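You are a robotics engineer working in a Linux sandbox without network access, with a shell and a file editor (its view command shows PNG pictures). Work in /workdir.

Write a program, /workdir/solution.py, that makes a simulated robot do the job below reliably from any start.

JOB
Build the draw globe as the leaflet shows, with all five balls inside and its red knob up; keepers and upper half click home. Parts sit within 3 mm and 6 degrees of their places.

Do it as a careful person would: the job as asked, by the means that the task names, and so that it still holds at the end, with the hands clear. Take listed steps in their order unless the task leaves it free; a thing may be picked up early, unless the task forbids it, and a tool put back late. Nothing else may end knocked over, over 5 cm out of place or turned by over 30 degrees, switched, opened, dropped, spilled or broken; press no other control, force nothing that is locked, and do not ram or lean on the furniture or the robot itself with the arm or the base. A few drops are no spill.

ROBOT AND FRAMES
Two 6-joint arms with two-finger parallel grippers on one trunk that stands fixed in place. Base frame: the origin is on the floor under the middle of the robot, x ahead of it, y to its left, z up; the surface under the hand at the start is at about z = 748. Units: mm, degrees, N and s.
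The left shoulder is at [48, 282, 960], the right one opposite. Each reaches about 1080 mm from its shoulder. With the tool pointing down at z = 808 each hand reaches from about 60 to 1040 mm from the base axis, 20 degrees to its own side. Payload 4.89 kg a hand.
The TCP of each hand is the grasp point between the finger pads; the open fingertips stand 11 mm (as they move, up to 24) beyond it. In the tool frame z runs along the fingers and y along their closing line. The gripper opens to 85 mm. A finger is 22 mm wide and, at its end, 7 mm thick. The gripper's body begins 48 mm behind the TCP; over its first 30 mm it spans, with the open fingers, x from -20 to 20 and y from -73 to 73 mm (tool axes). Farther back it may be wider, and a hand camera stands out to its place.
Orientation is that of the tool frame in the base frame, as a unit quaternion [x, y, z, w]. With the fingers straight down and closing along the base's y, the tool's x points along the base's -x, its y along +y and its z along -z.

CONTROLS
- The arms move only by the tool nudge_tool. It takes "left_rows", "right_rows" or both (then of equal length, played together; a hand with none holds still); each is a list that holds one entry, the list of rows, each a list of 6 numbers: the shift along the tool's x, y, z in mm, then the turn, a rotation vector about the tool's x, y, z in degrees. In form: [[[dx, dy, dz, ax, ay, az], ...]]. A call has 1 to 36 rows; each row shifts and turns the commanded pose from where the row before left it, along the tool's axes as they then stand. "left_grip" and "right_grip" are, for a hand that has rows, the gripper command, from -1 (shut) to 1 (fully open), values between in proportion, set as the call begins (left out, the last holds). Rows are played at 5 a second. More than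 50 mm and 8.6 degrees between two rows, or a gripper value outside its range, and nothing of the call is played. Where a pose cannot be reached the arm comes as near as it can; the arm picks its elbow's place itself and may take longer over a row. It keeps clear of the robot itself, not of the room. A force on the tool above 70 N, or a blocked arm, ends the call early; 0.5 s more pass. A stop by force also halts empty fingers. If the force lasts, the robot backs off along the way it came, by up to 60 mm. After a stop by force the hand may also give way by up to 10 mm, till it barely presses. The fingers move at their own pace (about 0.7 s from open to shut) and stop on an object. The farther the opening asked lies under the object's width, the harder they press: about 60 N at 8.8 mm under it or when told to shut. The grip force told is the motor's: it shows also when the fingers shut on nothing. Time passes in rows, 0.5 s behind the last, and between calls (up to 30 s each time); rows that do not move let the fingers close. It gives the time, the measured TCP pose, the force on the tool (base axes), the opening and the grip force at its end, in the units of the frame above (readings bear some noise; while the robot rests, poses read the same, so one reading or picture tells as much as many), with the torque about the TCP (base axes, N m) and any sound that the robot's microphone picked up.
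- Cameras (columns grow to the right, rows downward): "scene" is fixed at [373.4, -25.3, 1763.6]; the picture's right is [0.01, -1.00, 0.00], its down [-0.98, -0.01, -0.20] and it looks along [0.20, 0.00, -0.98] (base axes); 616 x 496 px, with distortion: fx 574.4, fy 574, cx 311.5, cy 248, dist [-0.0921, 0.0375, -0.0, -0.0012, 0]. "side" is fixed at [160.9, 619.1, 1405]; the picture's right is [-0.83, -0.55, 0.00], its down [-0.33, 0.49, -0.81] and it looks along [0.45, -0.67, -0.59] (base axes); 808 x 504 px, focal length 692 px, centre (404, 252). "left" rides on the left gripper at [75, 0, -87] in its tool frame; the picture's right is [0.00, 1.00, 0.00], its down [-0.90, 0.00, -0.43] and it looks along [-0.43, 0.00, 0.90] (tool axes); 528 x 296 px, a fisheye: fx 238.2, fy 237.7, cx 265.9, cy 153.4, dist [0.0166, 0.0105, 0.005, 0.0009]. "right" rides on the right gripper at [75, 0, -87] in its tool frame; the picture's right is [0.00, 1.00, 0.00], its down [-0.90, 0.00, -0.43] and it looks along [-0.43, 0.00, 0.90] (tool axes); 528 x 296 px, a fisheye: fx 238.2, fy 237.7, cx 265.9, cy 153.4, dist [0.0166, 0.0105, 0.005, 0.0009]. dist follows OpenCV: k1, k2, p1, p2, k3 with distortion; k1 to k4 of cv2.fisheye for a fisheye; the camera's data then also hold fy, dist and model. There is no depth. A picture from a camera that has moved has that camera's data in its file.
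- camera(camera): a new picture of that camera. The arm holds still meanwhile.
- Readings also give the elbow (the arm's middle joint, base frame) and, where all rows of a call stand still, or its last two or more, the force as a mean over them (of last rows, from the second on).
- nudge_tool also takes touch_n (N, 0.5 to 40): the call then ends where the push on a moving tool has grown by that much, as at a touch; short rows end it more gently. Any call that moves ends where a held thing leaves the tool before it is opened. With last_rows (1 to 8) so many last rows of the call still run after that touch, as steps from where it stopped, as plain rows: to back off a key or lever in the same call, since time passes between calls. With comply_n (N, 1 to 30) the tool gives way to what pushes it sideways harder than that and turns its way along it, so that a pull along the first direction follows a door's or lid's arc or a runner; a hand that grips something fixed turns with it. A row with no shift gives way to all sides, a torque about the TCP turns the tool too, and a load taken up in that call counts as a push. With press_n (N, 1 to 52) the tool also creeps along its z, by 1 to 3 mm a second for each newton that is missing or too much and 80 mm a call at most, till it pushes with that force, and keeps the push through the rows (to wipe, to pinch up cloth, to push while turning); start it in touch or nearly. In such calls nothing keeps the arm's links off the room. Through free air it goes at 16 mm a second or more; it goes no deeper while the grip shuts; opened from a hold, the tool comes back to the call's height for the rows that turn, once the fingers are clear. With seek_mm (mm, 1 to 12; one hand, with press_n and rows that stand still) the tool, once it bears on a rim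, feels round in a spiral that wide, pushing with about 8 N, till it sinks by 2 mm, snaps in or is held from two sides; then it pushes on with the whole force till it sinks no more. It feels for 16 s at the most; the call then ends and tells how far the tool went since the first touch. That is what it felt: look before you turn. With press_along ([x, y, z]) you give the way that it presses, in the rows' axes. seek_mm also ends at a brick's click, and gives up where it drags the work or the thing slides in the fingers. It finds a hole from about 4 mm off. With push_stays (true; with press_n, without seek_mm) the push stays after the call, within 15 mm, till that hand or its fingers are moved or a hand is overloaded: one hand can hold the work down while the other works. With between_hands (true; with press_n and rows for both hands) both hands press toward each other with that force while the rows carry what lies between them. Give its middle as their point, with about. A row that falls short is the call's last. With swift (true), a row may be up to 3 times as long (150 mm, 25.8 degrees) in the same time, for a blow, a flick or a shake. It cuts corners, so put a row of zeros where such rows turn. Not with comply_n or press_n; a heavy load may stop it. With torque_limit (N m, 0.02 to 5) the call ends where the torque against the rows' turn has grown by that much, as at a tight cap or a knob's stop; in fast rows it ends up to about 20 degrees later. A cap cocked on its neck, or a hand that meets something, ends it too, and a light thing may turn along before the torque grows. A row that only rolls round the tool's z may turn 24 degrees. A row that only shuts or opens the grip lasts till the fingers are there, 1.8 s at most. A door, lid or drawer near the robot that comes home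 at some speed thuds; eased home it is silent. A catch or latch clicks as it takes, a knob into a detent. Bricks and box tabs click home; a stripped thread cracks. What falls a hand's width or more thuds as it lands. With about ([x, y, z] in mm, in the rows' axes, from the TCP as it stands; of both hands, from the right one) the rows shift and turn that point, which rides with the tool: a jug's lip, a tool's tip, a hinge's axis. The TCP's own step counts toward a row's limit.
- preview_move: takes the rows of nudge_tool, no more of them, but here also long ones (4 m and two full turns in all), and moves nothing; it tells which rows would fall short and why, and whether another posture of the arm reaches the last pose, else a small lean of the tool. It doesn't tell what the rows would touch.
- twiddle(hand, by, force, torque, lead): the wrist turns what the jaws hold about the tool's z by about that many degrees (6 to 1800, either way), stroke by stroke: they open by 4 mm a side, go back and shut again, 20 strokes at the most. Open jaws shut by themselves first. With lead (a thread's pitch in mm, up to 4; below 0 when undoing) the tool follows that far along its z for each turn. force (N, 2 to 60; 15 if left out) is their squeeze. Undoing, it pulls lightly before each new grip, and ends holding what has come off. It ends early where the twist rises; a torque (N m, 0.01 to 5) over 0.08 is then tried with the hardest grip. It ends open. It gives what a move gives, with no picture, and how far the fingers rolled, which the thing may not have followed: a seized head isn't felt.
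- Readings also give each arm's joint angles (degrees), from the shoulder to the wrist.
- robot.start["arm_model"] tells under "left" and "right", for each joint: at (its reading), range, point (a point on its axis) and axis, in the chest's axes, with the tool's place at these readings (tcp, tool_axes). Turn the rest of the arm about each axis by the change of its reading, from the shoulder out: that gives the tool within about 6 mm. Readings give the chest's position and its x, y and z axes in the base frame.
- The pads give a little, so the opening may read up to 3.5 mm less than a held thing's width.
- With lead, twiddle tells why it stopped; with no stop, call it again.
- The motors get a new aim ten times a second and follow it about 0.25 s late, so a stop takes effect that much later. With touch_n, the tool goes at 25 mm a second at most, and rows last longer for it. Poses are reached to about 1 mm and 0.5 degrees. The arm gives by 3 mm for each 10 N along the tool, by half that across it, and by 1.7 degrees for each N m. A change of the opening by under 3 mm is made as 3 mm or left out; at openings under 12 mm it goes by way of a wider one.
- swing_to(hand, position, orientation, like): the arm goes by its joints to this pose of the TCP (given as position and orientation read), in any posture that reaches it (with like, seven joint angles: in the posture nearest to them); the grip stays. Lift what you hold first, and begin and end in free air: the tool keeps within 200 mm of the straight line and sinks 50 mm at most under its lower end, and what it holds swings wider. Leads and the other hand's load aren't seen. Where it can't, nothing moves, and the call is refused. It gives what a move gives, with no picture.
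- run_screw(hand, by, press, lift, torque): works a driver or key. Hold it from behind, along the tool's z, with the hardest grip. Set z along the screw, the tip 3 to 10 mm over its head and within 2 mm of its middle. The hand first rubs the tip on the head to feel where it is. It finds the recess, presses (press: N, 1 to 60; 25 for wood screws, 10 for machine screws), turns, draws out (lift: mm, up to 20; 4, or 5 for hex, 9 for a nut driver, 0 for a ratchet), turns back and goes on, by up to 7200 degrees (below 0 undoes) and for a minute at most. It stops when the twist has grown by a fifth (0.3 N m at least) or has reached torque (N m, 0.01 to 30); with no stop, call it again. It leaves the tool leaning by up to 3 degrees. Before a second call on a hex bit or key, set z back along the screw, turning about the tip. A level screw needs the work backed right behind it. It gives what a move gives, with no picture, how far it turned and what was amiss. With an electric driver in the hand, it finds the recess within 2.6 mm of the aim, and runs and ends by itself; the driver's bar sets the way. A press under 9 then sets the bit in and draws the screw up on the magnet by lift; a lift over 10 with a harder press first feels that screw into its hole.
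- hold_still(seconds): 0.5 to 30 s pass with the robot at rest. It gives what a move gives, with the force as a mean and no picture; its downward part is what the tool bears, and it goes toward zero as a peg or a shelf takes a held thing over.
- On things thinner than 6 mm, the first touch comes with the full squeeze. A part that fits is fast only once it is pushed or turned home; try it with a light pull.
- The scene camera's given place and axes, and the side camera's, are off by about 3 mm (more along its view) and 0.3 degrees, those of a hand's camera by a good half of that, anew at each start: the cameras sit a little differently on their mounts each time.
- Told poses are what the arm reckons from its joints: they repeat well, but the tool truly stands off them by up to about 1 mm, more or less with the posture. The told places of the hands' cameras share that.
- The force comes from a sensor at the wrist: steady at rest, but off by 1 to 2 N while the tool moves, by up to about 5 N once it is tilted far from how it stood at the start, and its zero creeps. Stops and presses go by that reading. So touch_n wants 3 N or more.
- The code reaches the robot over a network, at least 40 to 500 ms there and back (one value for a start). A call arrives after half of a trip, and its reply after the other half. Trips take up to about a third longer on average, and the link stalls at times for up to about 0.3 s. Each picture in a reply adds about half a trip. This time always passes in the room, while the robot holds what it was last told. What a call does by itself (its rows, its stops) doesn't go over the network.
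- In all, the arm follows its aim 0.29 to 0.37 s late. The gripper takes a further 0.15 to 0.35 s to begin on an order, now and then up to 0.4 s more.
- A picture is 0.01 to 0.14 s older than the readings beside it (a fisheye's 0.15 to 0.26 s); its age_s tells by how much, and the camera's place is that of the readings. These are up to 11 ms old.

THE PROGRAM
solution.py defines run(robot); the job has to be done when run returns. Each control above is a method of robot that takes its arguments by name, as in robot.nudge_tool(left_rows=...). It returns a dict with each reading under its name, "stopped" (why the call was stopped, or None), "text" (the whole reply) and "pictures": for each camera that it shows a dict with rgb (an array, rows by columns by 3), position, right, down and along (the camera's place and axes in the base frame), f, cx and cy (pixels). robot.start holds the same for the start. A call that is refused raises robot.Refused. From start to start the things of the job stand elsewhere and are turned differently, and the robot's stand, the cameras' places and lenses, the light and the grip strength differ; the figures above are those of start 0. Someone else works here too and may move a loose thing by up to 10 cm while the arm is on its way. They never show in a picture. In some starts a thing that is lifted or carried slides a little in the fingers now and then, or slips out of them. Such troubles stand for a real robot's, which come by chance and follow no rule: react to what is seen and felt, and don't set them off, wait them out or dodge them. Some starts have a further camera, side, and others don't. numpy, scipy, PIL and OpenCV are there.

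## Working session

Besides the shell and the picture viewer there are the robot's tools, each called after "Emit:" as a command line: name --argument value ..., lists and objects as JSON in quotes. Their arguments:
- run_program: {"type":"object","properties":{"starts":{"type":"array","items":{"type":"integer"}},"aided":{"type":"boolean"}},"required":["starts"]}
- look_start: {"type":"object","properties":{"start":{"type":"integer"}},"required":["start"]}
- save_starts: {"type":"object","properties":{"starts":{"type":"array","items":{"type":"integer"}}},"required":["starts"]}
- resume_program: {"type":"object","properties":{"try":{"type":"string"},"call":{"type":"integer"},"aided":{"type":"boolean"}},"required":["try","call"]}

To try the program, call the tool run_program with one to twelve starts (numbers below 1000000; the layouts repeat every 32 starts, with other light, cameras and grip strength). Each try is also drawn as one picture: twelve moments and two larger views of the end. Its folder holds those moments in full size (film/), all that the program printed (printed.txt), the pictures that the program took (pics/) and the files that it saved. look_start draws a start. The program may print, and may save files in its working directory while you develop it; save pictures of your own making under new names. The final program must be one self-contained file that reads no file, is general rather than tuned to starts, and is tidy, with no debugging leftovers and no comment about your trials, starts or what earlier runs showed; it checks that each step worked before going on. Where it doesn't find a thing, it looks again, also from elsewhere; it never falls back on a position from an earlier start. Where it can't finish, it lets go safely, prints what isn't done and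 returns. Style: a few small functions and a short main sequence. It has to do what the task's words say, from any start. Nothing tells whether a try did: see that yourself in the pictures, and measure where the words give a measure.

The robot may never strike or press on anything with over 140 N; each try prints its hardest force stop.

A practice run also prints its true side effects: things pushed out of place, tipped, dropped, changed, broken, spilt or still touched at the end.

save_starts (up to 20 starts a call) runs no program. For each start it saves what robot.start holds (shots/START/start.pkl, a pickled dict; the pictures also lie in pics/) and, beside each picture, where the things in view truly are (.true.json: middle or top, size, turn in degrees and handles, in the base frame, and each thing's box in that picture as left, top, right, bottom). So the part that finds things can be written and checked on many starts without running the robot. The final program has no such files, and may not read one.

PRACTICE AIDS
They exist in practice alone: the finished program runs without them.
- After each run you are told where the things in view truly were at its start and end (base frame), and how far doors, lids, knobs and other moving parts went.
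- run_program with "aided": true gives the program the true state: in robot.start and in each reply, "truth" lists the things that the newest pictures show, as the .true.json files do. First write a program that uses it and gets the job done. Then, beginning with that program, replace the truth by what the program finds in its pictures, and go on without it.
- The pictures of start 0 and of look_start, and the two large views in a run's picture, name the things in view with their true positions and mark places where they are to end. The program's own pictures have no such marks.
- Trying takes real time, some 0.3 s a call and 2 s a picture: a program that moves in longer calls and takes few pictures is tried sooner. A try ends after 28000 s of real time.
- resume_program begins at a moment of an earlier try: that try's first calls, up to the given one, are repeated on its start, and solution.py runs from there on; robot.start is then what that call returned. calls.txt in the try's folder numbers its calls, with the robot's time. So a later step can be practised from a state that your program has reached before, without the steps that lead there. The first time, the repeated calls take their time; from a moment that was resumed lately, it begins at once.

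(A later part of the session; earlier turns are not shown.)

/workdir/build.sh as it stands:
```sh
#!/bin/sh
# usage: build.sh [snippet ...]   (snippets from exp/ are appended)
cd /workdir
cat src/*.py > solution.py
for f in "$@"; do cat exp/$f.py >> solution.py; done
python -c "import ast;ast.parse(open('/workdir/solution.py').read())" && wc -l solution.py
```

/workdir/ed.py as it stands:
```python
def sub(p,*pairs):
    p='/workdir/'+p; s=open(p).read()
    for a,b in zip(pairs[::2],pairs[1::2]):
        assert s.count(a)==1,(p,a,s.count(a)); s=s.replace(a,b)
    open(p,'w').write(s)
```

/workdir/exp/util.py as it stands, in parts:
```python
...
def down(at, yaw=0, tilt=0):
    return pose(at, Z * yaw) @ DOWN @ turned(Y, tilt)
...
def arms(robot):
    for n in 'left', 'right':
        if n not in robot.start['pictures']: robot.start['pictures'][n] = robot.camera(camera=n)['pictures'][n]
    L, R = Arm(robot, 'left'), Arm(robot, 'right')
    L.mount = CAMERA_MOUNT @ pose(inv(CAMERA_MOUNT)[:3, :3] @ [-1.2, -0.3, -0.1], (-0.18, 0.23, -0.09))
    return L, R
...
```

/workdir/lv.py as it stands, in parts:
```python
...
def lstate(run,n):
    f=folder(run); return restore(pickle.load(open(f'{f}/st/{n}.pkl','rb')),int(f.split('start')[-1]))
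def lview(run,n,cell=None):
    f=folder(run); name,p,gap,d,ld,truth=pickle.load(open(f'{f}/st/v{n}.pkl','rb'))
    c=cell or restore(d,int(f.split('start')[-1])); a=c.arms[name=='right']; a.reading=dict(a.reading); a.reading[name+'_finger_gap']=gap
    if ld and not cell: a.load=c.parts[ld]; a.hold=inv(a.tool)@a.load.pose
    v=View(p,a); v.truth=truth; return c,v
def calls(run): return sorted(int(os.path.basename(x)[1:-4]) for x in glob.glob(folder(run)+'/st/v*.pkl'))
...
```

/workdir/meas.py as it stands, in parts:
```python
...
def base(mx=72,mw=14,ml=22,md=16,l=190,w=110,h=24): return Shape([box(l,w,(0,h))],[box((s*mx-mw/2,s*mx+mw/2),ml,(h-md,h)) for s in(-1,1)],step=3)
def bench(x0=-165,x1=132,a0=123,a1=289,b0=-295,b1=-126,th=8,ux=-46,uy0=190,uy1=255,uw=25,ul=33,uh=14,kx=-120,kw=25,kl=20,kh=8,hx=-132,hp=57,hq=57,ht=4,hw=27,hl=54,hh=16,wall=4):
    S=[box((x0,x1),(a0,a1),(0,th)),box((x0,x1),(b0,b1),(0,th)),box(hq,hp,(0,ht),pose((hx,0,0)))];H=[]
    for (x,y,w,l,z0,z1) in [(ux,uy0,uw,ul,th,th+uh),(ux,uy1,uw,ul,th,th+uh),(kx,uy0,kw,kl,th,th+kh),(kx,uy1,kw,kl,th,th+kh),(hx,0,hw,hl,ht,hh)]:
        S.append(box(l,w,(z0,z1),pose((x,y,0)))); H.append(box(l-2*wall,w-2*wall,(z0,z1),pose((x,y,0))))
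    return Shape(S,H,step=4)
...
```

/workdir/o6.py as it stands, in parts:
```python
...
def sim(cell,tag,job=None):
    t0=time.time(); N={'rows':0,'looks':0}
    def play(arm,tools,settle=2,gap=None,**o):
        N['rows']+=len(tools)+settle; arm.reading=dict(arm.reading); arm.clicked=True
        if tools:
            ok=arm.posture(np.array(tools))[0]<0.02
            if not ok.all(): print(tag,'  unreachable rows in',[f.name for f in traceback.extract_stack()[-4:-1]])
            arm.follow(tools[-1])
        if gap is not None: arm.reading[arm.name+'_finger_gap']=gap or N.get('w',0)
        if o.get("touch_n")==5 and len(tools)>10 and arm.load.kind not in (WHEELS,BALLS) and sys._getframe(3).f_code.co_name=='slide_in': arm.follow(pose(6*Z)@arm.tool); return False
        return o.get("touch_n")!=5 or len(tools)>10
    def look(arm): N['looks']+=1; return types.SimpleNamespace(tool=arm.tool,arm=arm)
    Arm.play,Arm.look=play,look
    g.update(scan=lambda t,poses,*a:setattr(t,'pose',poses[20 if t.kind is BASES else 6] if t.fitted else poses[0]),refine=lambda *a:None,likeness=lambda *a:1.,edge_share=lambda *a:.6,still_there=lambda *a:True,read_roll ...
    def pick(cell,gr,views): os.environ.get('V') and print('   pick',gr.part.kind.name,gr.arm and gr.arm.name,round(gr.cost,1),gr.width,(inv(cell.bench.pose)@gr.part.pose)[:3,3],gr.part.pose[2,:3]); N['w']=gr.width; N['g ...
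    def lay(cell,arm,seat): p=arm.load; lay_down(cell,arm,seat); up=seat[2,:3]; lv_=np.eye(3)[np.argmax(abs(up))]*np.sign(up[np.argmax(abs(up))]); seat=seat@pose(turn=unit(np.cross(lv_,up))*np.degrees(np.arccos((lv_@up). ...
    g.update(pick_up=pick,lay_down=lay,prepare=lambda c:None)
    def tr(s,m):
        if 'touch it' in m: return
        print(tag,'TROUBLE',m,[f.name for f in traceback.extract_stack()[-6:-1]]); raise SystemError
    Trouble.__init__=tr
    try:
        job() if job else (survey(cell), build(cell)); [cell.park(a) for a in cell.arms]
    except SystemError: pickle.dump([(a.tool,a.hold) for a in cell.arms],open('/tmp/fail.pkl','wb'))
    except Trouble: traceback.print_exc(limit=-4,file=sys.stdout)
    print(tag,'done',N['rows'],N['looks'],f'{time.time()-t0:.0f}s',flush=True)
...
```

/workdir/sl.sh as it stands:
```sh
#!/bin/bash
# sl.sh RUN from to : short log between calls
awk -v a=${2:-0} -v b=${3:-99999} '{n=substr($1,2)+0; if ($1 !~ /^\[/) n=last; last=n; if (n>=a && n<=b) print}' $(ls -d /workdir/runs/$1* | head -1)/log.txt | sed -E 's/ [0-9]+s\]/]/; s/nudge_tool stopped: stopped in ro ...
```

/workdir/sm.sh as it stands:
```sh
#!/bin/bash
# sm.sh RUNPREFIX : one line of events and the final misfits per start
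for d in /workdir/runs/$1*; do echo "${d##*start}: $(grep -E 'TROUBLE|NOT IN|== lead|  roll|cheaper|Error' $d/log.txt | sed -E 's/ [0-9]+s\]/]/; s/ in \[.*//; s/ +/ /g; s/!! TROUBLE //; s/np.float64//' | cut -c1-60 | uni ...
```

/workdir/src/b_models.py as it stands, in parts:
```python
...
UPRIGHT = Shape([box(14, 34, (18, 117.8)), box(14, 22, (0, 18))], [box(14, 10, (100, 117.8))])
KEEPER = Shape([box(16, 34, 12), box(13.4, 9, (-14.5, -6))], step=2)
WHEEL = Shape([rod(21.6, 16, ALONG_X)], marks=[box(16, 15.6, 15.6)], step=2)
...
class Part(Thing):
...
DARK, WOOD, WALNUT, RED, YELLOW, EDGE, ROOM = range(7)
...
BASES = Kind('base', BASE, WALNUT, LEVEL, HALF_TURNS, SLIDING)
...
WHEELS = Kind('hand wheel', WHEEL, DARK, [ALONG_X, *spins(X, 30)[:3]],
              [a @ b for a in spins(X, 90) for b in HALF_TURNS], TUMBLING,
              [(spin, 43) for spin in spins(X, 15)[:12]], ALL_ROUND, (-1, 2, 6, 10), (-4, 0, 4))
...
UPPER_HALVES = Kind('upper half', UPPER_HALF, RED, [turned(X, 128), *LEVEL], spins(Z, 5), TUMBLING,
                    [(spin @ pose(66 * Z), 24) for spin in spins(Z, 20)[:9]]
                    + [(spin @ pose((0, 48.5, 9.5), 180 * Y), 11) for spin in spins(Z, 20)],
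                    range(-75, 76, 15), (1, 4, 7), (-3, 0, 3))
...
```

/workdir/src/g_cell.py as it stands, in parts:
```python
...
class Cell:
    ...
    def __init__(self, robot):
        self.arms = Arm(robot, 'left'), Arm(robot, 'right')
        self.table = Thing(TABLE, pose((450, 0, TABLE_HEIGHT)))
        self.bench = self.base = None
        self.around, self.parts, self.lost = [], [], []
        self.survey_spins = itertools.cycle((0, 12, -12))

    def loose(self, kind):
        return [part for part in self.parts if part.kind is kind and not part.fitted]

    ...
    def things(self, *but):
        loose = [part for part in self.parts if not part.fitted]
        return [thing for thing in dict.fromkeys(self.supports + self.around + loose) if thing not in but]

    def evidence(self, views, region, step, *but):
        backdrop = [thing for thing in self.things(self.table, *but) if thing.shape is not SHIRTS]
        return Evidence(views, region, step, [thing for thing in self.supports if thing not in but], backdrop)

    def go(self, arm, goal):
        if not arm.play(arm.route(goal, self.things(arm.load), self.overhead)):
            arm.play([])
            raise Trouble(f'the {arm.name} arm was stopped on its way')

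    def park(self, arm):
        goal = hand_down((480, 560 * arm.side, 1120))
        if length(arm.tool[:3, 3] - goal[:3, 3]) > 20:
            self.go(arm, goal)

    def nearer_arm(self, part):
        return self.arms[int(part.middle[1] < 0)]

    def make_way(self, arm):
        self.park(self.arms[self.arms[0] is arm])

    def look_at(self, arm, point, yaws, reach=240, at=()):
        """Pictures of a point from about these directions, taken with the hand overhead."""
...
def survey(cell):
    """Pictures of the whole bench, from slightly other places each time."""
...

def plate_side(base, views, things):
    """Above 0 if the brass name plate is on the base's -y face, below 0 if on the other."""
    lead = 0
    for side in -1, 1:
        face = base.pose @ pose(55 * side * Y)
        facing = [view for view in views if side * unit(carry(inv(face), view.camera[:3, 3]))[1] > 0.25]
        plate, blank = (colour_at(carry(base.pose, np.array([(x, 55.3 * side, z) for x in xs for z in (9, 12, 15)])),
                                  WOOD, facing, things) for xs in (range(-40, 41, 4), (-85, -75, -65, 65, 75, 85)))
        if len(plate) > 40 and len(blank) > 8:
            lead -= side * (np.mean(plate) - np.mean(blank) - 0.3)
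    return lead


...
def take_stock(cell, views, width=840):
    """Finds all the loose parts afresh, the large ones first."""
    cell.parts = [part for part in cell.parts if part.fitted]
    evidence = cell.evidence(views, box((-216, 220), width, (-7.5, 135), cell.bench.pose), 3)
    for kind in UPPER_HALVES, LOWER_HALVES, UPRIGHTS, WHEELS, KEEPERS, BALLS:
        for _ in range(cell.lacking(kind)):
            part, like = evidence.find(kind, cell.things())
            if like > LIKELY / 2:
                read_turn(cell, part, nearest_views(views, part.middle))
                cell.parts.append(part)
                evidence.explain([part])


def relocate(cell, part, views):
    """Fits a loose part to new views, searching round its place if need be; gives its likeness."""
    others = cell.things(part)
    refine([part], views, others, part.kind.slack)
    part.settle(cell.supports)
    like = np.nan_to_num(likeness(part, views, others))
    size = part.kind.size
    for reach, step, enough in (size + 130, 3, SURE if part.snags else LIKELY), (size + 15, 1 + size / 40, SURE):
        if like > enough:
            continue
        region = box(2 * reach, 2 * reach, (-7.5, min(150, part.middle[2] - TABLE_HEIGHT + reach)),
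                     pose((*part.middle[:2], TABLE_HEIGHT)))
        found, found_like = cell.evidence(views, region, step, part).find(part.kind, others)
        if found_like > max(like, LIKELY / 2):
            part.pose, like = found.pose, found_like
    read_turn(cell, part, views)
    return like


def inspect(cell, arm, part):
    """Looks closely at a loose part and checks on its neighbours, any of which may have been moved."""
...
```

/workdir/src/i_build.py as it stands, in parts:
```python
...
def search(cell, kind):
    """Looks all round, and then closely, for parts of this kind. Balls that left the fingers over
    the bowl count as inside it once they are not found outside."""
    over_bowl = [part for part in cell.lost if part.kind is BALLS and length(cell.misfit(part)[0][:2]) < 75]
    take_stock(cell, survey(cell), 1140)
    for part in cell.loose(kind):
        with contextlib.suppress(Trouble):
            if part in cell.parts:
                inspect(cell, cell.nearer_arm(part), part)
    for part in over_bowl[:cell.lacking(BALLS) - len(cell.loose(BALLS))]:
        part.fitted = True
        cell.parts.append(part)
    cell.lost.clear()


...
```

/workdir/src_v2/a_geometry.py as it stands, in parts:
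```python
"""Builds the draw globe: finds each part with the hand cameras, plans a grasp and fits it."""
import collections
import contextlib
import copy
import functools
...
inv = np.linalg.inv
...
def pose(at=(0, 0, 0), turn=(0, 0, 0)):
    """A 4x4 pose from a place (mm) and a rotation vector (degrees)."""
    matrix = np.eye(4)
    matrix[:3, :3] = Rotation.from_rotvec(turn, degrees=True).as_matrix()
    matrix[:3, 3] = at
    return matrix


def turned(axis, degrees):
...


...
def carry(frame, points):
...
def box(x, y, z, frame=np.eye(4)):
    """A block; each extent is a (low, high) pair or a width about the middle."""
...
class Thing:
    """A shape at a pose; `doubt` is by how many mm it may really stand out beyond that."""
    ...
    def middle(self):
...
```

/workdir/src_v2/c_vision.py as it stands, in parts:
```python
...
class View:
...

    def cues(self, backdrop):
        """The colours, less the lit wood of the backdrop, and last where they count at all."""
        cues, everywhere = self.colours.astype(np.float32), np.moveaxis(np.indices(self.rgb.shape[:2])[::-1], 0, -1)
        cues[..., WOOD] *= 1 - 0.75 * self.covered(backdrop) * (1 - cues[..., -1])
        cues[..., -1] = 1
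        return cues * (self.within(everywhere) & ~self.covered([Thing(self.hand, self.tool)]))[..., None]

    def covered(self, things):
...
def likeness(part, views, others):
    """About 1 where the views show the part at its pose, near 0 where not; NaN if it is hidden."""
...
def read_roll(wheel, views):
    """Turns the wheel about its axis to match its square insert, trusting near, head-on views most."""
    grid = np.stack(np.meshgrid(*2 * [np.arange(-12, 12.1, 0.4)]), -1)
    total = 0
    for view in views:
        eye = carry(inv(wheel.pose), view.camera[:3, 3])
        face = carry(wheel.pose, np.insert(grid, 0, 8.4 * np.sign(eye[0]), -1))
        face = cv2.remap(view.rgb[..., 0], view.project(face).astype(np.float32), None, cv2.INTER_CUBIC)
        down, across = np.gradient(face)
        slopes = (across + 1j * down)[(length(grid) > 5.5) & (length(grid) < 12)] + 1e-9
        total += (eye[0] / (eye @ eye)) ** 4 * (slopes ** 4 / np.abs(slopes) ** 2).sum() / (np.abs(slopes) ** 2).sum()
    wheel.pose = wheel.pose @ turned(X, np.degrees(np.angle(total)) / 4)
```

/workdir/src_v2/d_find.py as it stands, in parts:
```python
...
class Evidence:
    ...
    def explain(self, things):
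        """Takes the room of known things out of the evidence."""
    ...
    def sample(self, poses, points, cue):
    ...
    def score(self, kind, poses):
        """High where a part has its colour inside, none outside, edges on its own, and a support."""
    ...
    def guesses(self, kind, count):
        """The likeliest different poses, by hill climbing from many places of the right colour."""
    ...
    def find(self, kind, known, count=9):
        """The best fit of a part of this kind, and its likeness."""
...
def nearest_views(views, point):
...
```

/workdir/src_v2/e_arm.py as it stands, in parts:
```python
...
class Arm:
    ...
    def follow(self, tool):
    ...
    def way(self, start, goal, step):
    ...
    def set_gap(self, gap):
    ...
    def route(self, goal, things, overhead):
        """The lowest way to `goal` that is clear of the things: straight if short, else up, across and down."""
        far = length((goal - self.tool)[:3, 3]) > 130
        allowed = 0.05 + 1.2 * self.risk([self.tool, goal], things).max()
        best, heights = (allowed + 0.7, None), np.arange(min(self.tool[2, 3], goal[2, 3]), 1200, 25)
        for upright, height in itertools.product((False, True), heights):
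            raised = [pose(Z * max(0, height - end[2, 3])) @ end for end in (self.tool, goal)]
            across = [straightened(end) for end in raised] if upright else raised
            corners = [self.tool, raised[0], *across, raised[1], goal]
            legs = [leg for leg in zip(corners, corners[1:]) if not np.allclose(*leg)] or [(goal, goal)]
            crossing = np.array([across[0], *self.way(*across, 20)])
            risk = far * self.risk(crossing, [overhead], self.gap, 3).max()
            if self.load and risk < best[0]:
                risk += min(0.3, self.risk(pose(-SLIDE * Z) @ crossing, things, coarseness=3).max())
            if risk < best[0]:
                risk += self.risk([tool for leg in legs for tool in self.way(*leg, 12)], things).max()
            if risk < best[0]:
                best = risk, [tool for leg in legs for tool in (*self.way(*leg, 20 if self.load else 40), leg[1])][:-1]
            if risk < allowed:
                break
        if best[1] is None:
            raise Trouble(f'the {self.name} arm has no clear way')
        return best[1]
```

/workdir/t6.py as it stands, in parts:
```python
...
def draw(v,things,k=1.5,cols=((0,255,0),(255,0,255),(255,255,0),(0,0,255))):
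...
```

View /workdir/v/a.png

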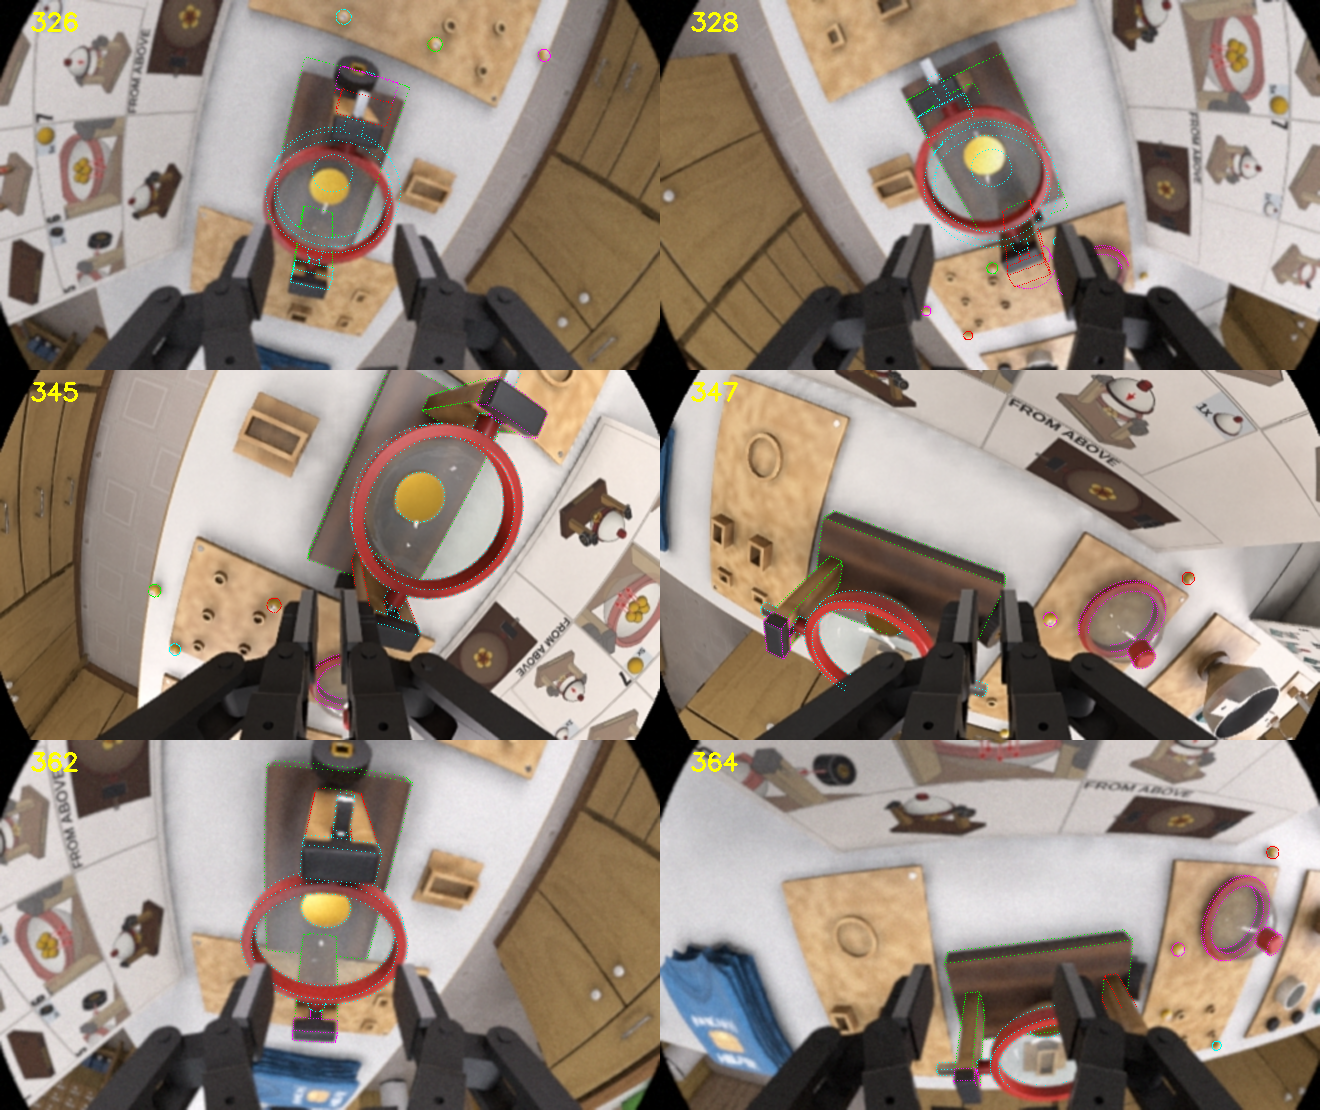

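```bash
cd /workdir && cat > fw.py <<'EOF'
"""fallen wheel in 035_start142: search offline"""
from lv import *
run='035_start142'; C=calls(run); true=np.array([707,64,762])
def views(a,b,cell): return [lview(run,n,cell)[1] for n in C if a<n<=b]
for st,a,b in (328,328,335),(328,335,341),(380,380,386):
    if st==380: continue
    cell=lstate(run,st); part=cell.loose(WHEELS)[0]; V=views(a,b,cell)
    if a==335: part.pose=pose((696,70,779))
    like=relocate(cell,part,V); print('relocate',a,len(V),round(like,2),part.middle-true, 'like at truth',round(likeness(Part(WHEELS,pose(true,95*Z)),V,cell.things(part)),2))
for st in 341,386,427:
    cell=lstate(run,st); V=views(st,st+38,cell)[:16]; cell.parts=[p for p in cell.parts if p.fitted or p.kind is UPPER_HALVES]
    ev=cell.evidence(V,box((-216,220),1140,(-7.5,135),cell.bench.pose),3); part,like=ev.find(WHEELS,cell.things())
    T=Part(WHEELS,pose(true,95*Z))
    print('survey',st,len(V),round(like,2),part.middle-true,'scores',ev.score(WHEELS,np.array([part.pose,T.pose])).round(2).tolist(),'like at truth',round(likeness(T,nearest_views(V,T.middle),cell.things()),2))
EOF
python fw.py; python - <<'EOF'
from ed import sub
sub('src/c_vision.py','''        """The colours, less the lit wood of the backdrop, and last where they count at all."""
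''','''        """The colours, less the lit wood of the backdrop, and last where they count at all: not where
        the hand or a standing upright is in the way."""
        screens = [Thing(self.hand, self.tool)] + [thing for thing in backdrop if thing.shape in (UPRIGHT, KEEPER)]
''','~self.covered([Thing(self.hand, self.tool)])','~self.covered(screens)')
EOF
echo masked; python fw.py
```

```text
relocate 328 3 0.37 [-10.92   7.58  13.96] like at truth 0.4
relocate 335 3 0.32 [-11.81   7.64  15.42] like at truth 0.38
survey 341 16 0.58 [  26.06 -211.15   -3.74] scores [0.26, 0.0] like at truth 0.34
survey 386 16 0.4 [203.2  384.35  -1.51] scores [0.39, -0.03] like at truth 0.35
survey 427 16 0.81 [204.29 381.94  -3.3 ] scores [0.72, 0.02] like at truth 0.37
masked
relocate 328 3 0.4 [15.14 10.16  1.53] like at truth 0.4
relocate 335 3 0.41 [-17.62 -13.69  57.01] like at truth 0.38
survey 341 16 1.15 [1.05 0.38 0.18] scores [0.54, 0.02] like at truth 0.34
survey 386 16 0.45 [204.73 377.27  -3.24] scores [0.46, 0.04] like at truth 0.35
survey 427 16 0.64 [203.45 401.5   -2.27] scores [0.71, 0.06] like at truth 0.37
```

```bash
cd /workdir && head -22 src/a_geometry.py && python - <<'EOF'
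from ed import sub
sub('src/c_vision.py','''        """The colours, less the lit wood of the backdrop, and last where they count at all: not where
        the hand or a standing upright is in the way."""
        screens = [Thing(self.hand, self.tool)] + [thing for thing in backdrop if thing.shape in (UPRIGHT, KEEPER)]
''','''        """The colours, less the lit wood of the backdrop, and last where they count at all: not behind
        the hand or the screens."""
''','~self.covered(screens)','~self.covered([Thing(self.hand, self.tool), *screens])','def cues(self, backdrop):','def cues(self, backdrop, screens):')
sub('src/d_find.py','''        for view in views:
            cues, to_camera = view.cues(backdrop), ''','''        screens = [thing for thing in supports if thing.shape in (UPRIGHT, KEEPER, WHEEL)]
        for view in views:
            cues, to_camera = view.cues(backdrop, screens), ''')
sub('src/g_cell.py',
'''        self.survey_spins''','''        self.phantoms = collections.deque(maxlen=3)  # finds that a close look did not bear out
        self.survey_spins''',
'''            self.go(arm, goal)

    def nearer_arm(self, part):
        return self.arms[int(part.middle[1] < 0)]
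''','''            self.go(arm, goal)
            if not arm.load:
                arm.set_gap(85)

    def nearer_arm(self, point):
        return self.arms[int(point[1] < 0)]
''',
'''def plate_side(''','''def skirt_base(cell):
    """Pictures of the ground on the four sides of the base, which the globe hides from most places."""
    views, sides = [], carry(cell.base.pose, np.array([110 * X, -110 * X, 70 * Y, -70 * Y]))
    for point in sorted(sides, key=lambda point: point[1]):
        inward = cell.base.pose[:3, 3] - point
        with contextlib.suppress(Trouble):
            views += cell.look_at(cell.nearer_arm(point), point, [np.degrees(np.arctan2(inward[1], inward[0]))])
    return views


def plate_side(''',
'''(-7.5, 135), cell.bench.pose), 3)
''','''(-7.5, 135), cell.bench.pose), 3)
    evidence.explain(cell.phantoms)
''')
sub('src/i_build.py','''    take_stock(cell, survey(cell), 1140)
    for part in cell.loose(kind):
        with contextlib.suppress(Trouble):
            if part in cell.parts:
                inspect(cell, cell.nearer_arm(part), part)
''','''    cell.park(cell.arms[0])
    take_stock(cell, survey(cell) + skirt_base(cell), 1140)
    for part in cell.loose(kind):
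        try:
            if part in cell.parts:
                inspect(cell, cell.nearer_arm(part.middle), part)
        except Trouble:
            cell.phantoms.append(part)
''')
sub('src/a_geometry.py','import contextlib\n','import collections\nimport contextlib\n')
EOF
grep -n "nearer_arm" src/*.py; ./build.sh
L=($(cat layouts.txt)); (OMP_NUM_THREADS=1 timeout 570 python o6.py ${L[@]:0:16} > /tmp/d1.txt 2>&1 &  OMP_NUM_THREADS=1 timeout 570 python o6.py ${L[@]:16:16} > /tmp/d2.txt 2>&1; wait); cat /tmp/d1.txt /tmp/d2.txt | grep -v stopover | sed 's/.*_start//; s/:[0-9]* done.* / ok /' | tr '\n' ';' | cut -c1-900
```

```text
"""Builds the draw globe: finds each part with the hand cameras, plans a grasp and fits it."""
import collections
import contextlib
import copy
import functools
import itertools

import cv2
import numpy as np
from scipy.spatial.transform import Rotation

X, Y, Z = np.eye(3)
inv = np.linalg.inv


# ------------------------------------------------------------------ poses and solids

def pose(at=(0, 0, 0), turn=(0, 0, 0)):
    """A 4x4 pose from a place (mm) and a rotation vector (degrees)."""
    matrix = np.eye(4)
    matrix[:3, :3] = Rotation.from_rotvec(turn, degrees=True).as_matrix()
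    matrix[:3, 3] = at
src/g_cell.py:91:    def nearer_arm(self, point):
src/g_cell.py:148:            views += cell.look_at(cell.nearer_arm(point), point, [np.degrees(np.arctan2(inward[1], inward[0]))])
src/i_build.py:112:                inspect(cell, cell.nearer_arm(part.middle), part)
1808 solution.py
0:40 TROUBLE it does not sit in the fingers as it was taken ['build', 'repeat', 'fit_one', 'insert', 'feel_hold'];0 ok 9s;1:40 TROUBLE it does not sit in the fingers as it was taken ['build', 'repeat', 'fit_one', 'insert', 'feel_hold'];1 ok 14s;66:40 TROUBLE it does not sit in the fingers as it was taken ['build', 'repeat', 'fit_one', 'insert', 'feel_hold'];66 ok 13s;35:63 TROUBLE it does not sit in the fingers as it was taken ['build', 'repeat', 'fit_one', 'insert', 'feel_hold'];35 ok 7s;36:40 TROUBLE it does not sit in the fingers as it was taken ['build', 'repeat', 'fit_one', 'insert', 'feel_hold'];36 ok 11s;5:40 TROUBLE it does not sit in the fingers as it was taken ['build', 'repeat', 'fit_one', 'insert', 'feel_hold'];5 ok 16s;38:40 TROUBLE it does not sit in the fingers as it was taken ['build', 'repeat', 'fit_one', 'insert', 'feel_hold'];38 ok 56s;7:40 TROUBLE it does not sit in t
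```

```bash
cd /workdir && python - <<'EOF'
from ed import sub
sub('o6.py','''        return o.get("touch_n")!=5''','''        if o.get("touch_n")==3: arm.follow(pose(5*Z)@arm.tool); return False
        return o.get("touch_n")!=5''',
"poses[20 if t.kind is BASES else 6] if t.fitted else poses[0]","poses[20 if t.kind is BASES else 6] if getattr(t,'fitted',0) else poses[0]")
EOF
L=($(cat layouts.txt)); (OMP_NUM_THREADS=1 timeout 575 python o6.py ${L[@]:0:16} > /tmp/d1.txt 2>&1 &  OMP_NUM_THREADS=1 timeout 575 python o6.py ${L[@]:16:16} > /tmp/d2.txt 2>&1; wait); cat /tmp/d1.txt /tmp/d2.txt | grep -v stopover | sed 's/.*_start//; s/:[0-9]* done.* / ok /' | tr '\n' ';' | cut -c1-900; echo "035_start142 341" > resume.txt; ./build.sh log
```

```text
0 ok 22s;1 ok 25s;66 ok 26s;35 ok 16s;36 ok 19s;5 ok 26s;38 ok 70s;7 ok 29s;40 ok 54s;9 ok 19s;42 ok 38s;43 ok 32s;44 ok 20s;45 ok 52s;14 ok 23s;47 ok 46s;48 ok 35s;17 ok 20s;82 ok 38s;51 ok 40s;52 ok 21s;21 ok 24s;54 ok 17s;55 ok 20s;56 ok 72s;57 ok 32s;58 ok 24s;59 ok 42s;60 ok 38s;61 ok 27s;62 ok 28s;63 ok 20s;
1894 solution.py
```

Emit:
resume_program --try "035_start142" --call 341 --aided true

```text
start 142: the program ran to its end; ended at 2434 s after 612 calls; force stops 0; side effects: none; picture: runs/037_start142/film.png
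truly, at the start (base frame, mm): draw globe base middle [715.0, -24.0, 752.0], turned 95.0 degrees; forked upright middle [781.0, -371.0, 778.0], turned -91.0 degrees; forked upright middle [832.0, -258.0, 807.0], turned 150.0 degrees; lower globe half middle [645.0, -238.0, 779.0], turned 90.0 degrees; number ball middle [558.0, 244.0, 747.0], turned -56.0 degrees; number ball middle [772.0, 125.0, 755.0], turned 77.0 degrees; number ball middle [674.0, 114.0, 755.0], turned 56.0 degrees; number ball middle [863.0, 257.0, 755.0], turned 172.0 degrees; number ball middle [907.0, 185.0, 747.0], turned -79.0 degrees; hand wheel middle [868.0, -134.0, 761.0], turned -162.0 degrees; axle keeper middle [741.0, -363.0, 748.0], turned 92.0 degrees; axle keeper middle [855.0, 52.0, 748.0], turned -96.0 degrees; upper globe half middle [640.0, 195.0, 785.0], turned 90.0 degrees; draw globe leaflet middle [459.0, -30.0, 873.0], turned 90.0 degrees; batter funnel middle [645.0, 415.0, 800.0], turned 90.0 degrees; folded blue t-shirt middle [744.0, -508.0, 791.0], turned 90.0 degrees
truly, at the end (base frame, mm): draw globe base middle [717.0, -42.0, 752.0], turned 95.0 degrees; forked upright middle [711.0, 31.0, 805.0], turned 95.0 degrees; forked upright middle [724.0, -115.0, 805.0], turned 95.0 degrees; lower globe half middle [717.0, -42.0, 825.0], turned 95.0 degrees; number ball middle [725.0, -34.0, 813.0], turned -51.0 degrees; number ball middle [715.0, -55.0, 813.0], turned -81.0 degrees; number ball middle [710.0, -31.0, 813.0], turned 94.0 degrees; number ball middle [728.0, -48.0, 813.0], turned 59.0 degrees; number ball middle [704.0, -45.0, 813.0], turned -13.0 degrees; hand wheel middle [709.0, 50.0, 850.0], turned 95.0 degrees; axle keeper middle [711.0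, 31.0, 867.0], turned -82.0 degrees; axle keeper middle [724.0, -115.0, 867.0], turned 97.0 degrees; upper globe half middle [717.0, -42.0, 888.0], turned 0.0 degrees; batter dispenser leaflet middle [459.0, 625.0, 873.0], turned 90.0 degrees; batter funnel middle [645.0, 415.0, 800.0], turned 90.0 degrees; square post middle [620.0, 795.0, 829.0], turned 90.0 degrees
hand wheel: the left arm has no clear way
hand wheel: the left arm has no clear way
The draw globe is built.
```

```bash
cd /workdir && cp final_v2.py solution.py; W=150 ./sl.sh 037_start142 | awk '/== ball/{exit} 1' | grep -v "stock\|follow_base" | sed -E 's/upr\[[^]]*\] //g' | head -48; ./sm.sh 037
```

```text
[341] == hand wheel (real 685s cpu 1s)
[395] like relocate hand wheel 0.41 err[21.5 -208.9 0.1] tilt 9/144 yaw -87/95.0
[395] !! TROUBLE it is not where it was in ['g', 'fit_one', 'search', 'inspect']
[395] == hand wheel (real 810s cpu 35s)
[447] like relocate hand wheel 0.00 err[200.1 383.1 -1.9] tilt 42/144 yaw -176/95.0
[447] !! TROUBLE it is not where it was in ['g', 'fit_one', 'search', 'inspect']
[447] == hand wheel (real 924s cpu 67s)
[499] like relocate hand wheel 0.00 err[201.1 441.6 -3.0] tilt 53/144 yaw -1/95.0
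[505] like relocate hand wheel 0.06 err[218.5 553.7 -7.2] tilt 30/144 yaw 180/95.0
[511] like relocate hand wheel 0.04 err[129.4 411.5 9.0] tilt 59/144 yaw 145/95.0
[511] !! TROUBLE it is not where it was in ['g', 'fit_one', 'search', 'inspect']
[511] == hand wheel (real 1066s cpu 116s)
[563] like relocate hand wheel 0.00 err[201.9 348.0 -3.7] tilt 46/144 yaw -174/95.0
[563] !! TROUBLE it is not where it was in ['g', 'fit_one', 'search', 'inspect']
[563] == hand wheel (real 1194s cpu 151s)
[617] like relocate hand wheel 0.37 err[22.0 -212.8 4.1] tilt 0/144 yaw -90/95.0
[623] like relocate hand wheel 0.25 err[-18.9 -211.5 7.6] tilt 59/144 yaw -85/95.0
[629] like relocate hand wheel 0.47 err[20.5 -217.2 -5.0] tilt 90/144 yaw 96/95.0
[629] !! TROUBLE it is not where it was in ['g', 'fit_one', 'search', 'inspect']
[629] == hand wheel (real 1388s cpu 207s)
[681] like relocate hand wheel 1.16 err[1.2 0.6 0.2] tilt 35/144 yaw 95/95.0
[681] == hand wheel (real 1506s cpu 230s)
[687] like relocate hand wheel 1.14 err[1.1 0.5 0.3] tilt 35/144 yaw 96/95.0
[687] pick left cost 4.5 tilt 25/60 w 43 at [2.1 -94.1 22.3] up [0.6 -0.0 0.8]
[690] there True hand wheel edge 0.47 err[1.1 0.5 0.3] tilt 35/144 yaw 96/95.0
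[695] held gap 42.9
[695] !! TROUBLE the left arm has no clear way in ['g', 'feel_hold', 'go', 'route']
[696] !! TROUBLE the left arm has no clear way in ['recover', 'lay_down', 'go', 'route']
[700] touch
[700] short 0.0 F [0.1 0.5 1.5]
[702] == hand wheel (real 1562s cpu 235s)
[708] like relocate hand wheel 0.08 err[-7.3 22.8 14.2] tilt 36/90 yaw 141/146.0
[714] like relocate hand wheel 1.20 err[1.1 0.7 0.9] tilt 90/90 yaw -70/146.0
[714] pick left cost 4.3 tilt 45/47 w 43 at [-98.0 -199.1 16.9] up [-1.0 0.0 -0.0]
[717] there True hand wheel edge 0.50 err[1.0 0.8 0.9] tilt 90/90 yaw -65/146.0
[722] held gap 44.1
[725] touch
[727] felt -0.57 err[1.9 2.0 25.7] tilt 89/90 yaw -85/95.0
[729] sighted 0.66 [-0.2 -0.4 0.0] err[1.9 1.5 -1.0] tilt 90/90 yaw -85/95.0
[731] short 0.0 F [-0.3 0.5 -2.3]
[733] touch
[740] globe low[-1.6 -0.2] kee[-0.3 -0.2] kee[0.8 -0.3] han[-2.0 -0.3] base moved [-0.1 0.3 0.1]
[740] like confirm hand wheel 1.37 err[1.6 0.5 -0.0] tilt 1/90 yaw 95/96.0
[745] sighted 0.47 [-0.0 -0.7 0.0] 
[748] press pinch gap 54.2 grip 25.6 [-0.5 0.4 0.1]
[754] globe low[-1.2 -0.2] kee[-1.3 -0.3] kee[0.6 0.1] han[-1.2 0.2] base moved [-0.3 -0.3 -0.0]
[754] like confirm hand wheel 1.31 err[1.3 -0.0 0.0] tilt 0/90 yaw 96/96.0
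[754] == lead squeezed True
142: [395] it is not where it was;[695] the left arm has no clear way;[754] == lead squeezed True;[908] it is not where it was;[934] == lead upper half [ 2.2 0.5 -0.0 0.0 0.0 -0.0];  real 2231s cpu 300s rss 438
```

```bash
cd /workdir && python - <<'EOF'
from ed import sub
sub('src/e_arm.py','''        """The lowest way to `goal` that is clear of the things: straight if short, else up, across and down."""
''','''        """The lowest way to `goal` that is clear of the things: straight if short, else up, across and
        down; from under something, the hand first draws back along its fingers."""
''','''        for upright, height in itertools.product((False, True), heights):
            raised = [pose(Z * max(0, height - end[2, 3])) @ end for end in (self.tool, goal)]
''','''        for start, upright, height in itertools.product(self.tool @ [np.eye(4), pose(-60 * Z)], (False, True), heights):
            raised = [pose(Z * max(0, height - end[2, 3])) @ end for end in (start, goal)]
''','corners = [self.tool, raised[0]','corners = [self.tool, start, raised[0]')
EOF
cat > fw.py <<'EOF'
"""fallen wheel in 037_start142: search offline"""
from lv import *
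run='037_start142'; C=calls(run); true=np.array([708.1,64.5,762.2])
def views(a,b,cell): return [lview(run,n,cell)[1] for n in C if a<n<=b]
for st in 341,395,447,511,563:
    cell=lstate(run,st); V=views(st,st+48,cell)[:20]; cell.parts=[p for p in cell.parts if p.fitted or p.kind is UPPER_HALVES]
    ev=cell.evidence(V,box((-216,220),1140,(-7.5,135),cell.bench.pose),3)
    T=Part(WHEELS,pose(true,95*Z)@turned(X,35)); B=inv(cell.bench.pose)
    G=ev.guesses(WHEELS,9); part,like=ev.find(WHEELS,cell.things())
    pr=[ev.sample(T.pose[None],p,c)[0] for p,c in zip(WHEELS.probes,(DARK,DARK,EDGE,ROOM))]
    print(st,len(V),'found',round(like,2),carry(B,part.middle).round(),'true',carry(B,true).round(),'score',ev.score(WHEELS,T.pose[None]).round(2).tolist(),'in %.2f out %.2f edge %.2f'%(pr[0].mean(),pr[1].clip(0).mean(),pr[2].mean()),'like',round(likeness(T,nearest_views(V,T.middle),cell.things()),2))
    print('    ',[(*(B@g_)[:3,3].round().astype(int).tolist(),round(float(s),2)) for g_,s in zip(G,ev.score(WHEELS,np.array(G)))][::2])
    if st==341:
        ims=[draw(v,cell.parts+[T,part],1.25) for v in V[16:20]]; cv2.imwrite('v/a.png',np.vstack([np.hstack(ims[:2]),np.hstack(ims[2:])]))
EOF
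python fw.py
```

```text
341 20 found 0.53 [-17. 119.  23.] true [  2. -94.  22.] score [0.11] in 0.66 out 0.36 edge -0.04 like 0.41
     [(-200, -460, 20, 0.76), (-197, -429, 24, 0.75), (-194, -417, 27, 0.65), (-198, -534, 23, 0.64), (-18, 119, 20, 0.59)]
395 20 found 0.62 [-201. -474.   20.] true [  2. -94.  22.] score [0.13] in 0.67 out 0.36 edge -0.03 like 0.4
     [(-199, -464, 23, 0.78), (-198, -479, 24, 0.67), (19, -499, 31, 0.6), (-201, -492, 19, 0.58), (-17, 118, 20, 0.55)]
447 20 found 0.76 [-201. -480.   21.] true [  2. -94.  22.] score [0.1] in 0.64 out 0.35 edge -0.04 like 0.38
     [(-200, -481, 23, 0.75), (-200, -431, 23, 0.69), (-198, -438, 26, 0.63), (-200, -401, 24, 0.57), (-27, 118, 20, 0.47)]
511 20 found 0.76 [-200. -494.   20.] true [  2. -94.  22.] score [0.1] in 0.66 out 0.36 edge -0.04 like 0.42
     [(-197, -447, 24, 0.9), (-201, -456, 18, 0.83), (-198, -527, 23, 0.76), (-201, -421, 20, 0.75), (-199, -545, 23, 0.72)]
563 20 found 0.6 [-201. -474.   20.] true [  2. -94.  22.] score [0.12] in 0.67 out 0.36 edge -0.04 like 0.4
     [(-199, -467, 23, 0.75), (-201, -471, 21, 0.7), (-196, -545, 24, 0.59), (-195, -514, 24, 0.57), (-23, 118, 22, 0.52)]
```

View /workdir/v/a.png

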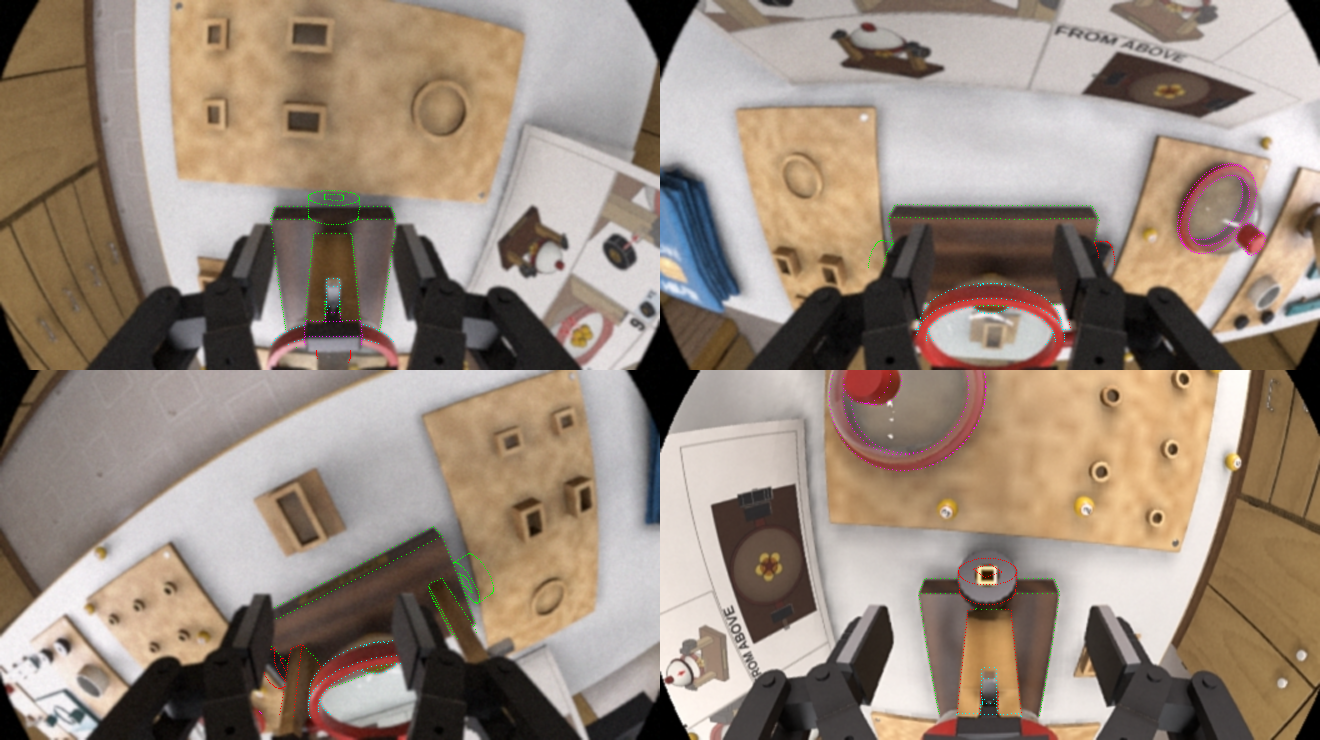

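```bash
cd /workdir && sed -i 's/@turned(X,35))/@turned(Y,-36))/; /if st==341:/,$d' fw.py && python fw.py | grep -v "^  "
```

```text
341 20 found 0.53 [-17. 119.  23.] true [  2. -94.  22.] score [0.44] in 0.70 out 0.40 edge 0.10 like 1.1
395 20 found 0.62 [-201. -474.   20.] true [  2. -94.  22.] score [0.45] in 0.69 out 0.40 edge 0.11 like 1.09
447 20 found 0.76 [-201. -480.   21.] true [  2. -94.  22.] score [0.39] in 0.69 out 0.38 edge 0.07 like 1.04
511 20 found 0.76 [-200. -494.   20.] true [  2. -94.  22.] score [0.42] in 0.69 out 0.39 edge 0.09 like 1.05
563 20 found 0.6 [-201. -474.   20.] true [  2. -94.  22.] score [0.42] in 0.68 out 0.40 edge 0.10 like 1.11
```

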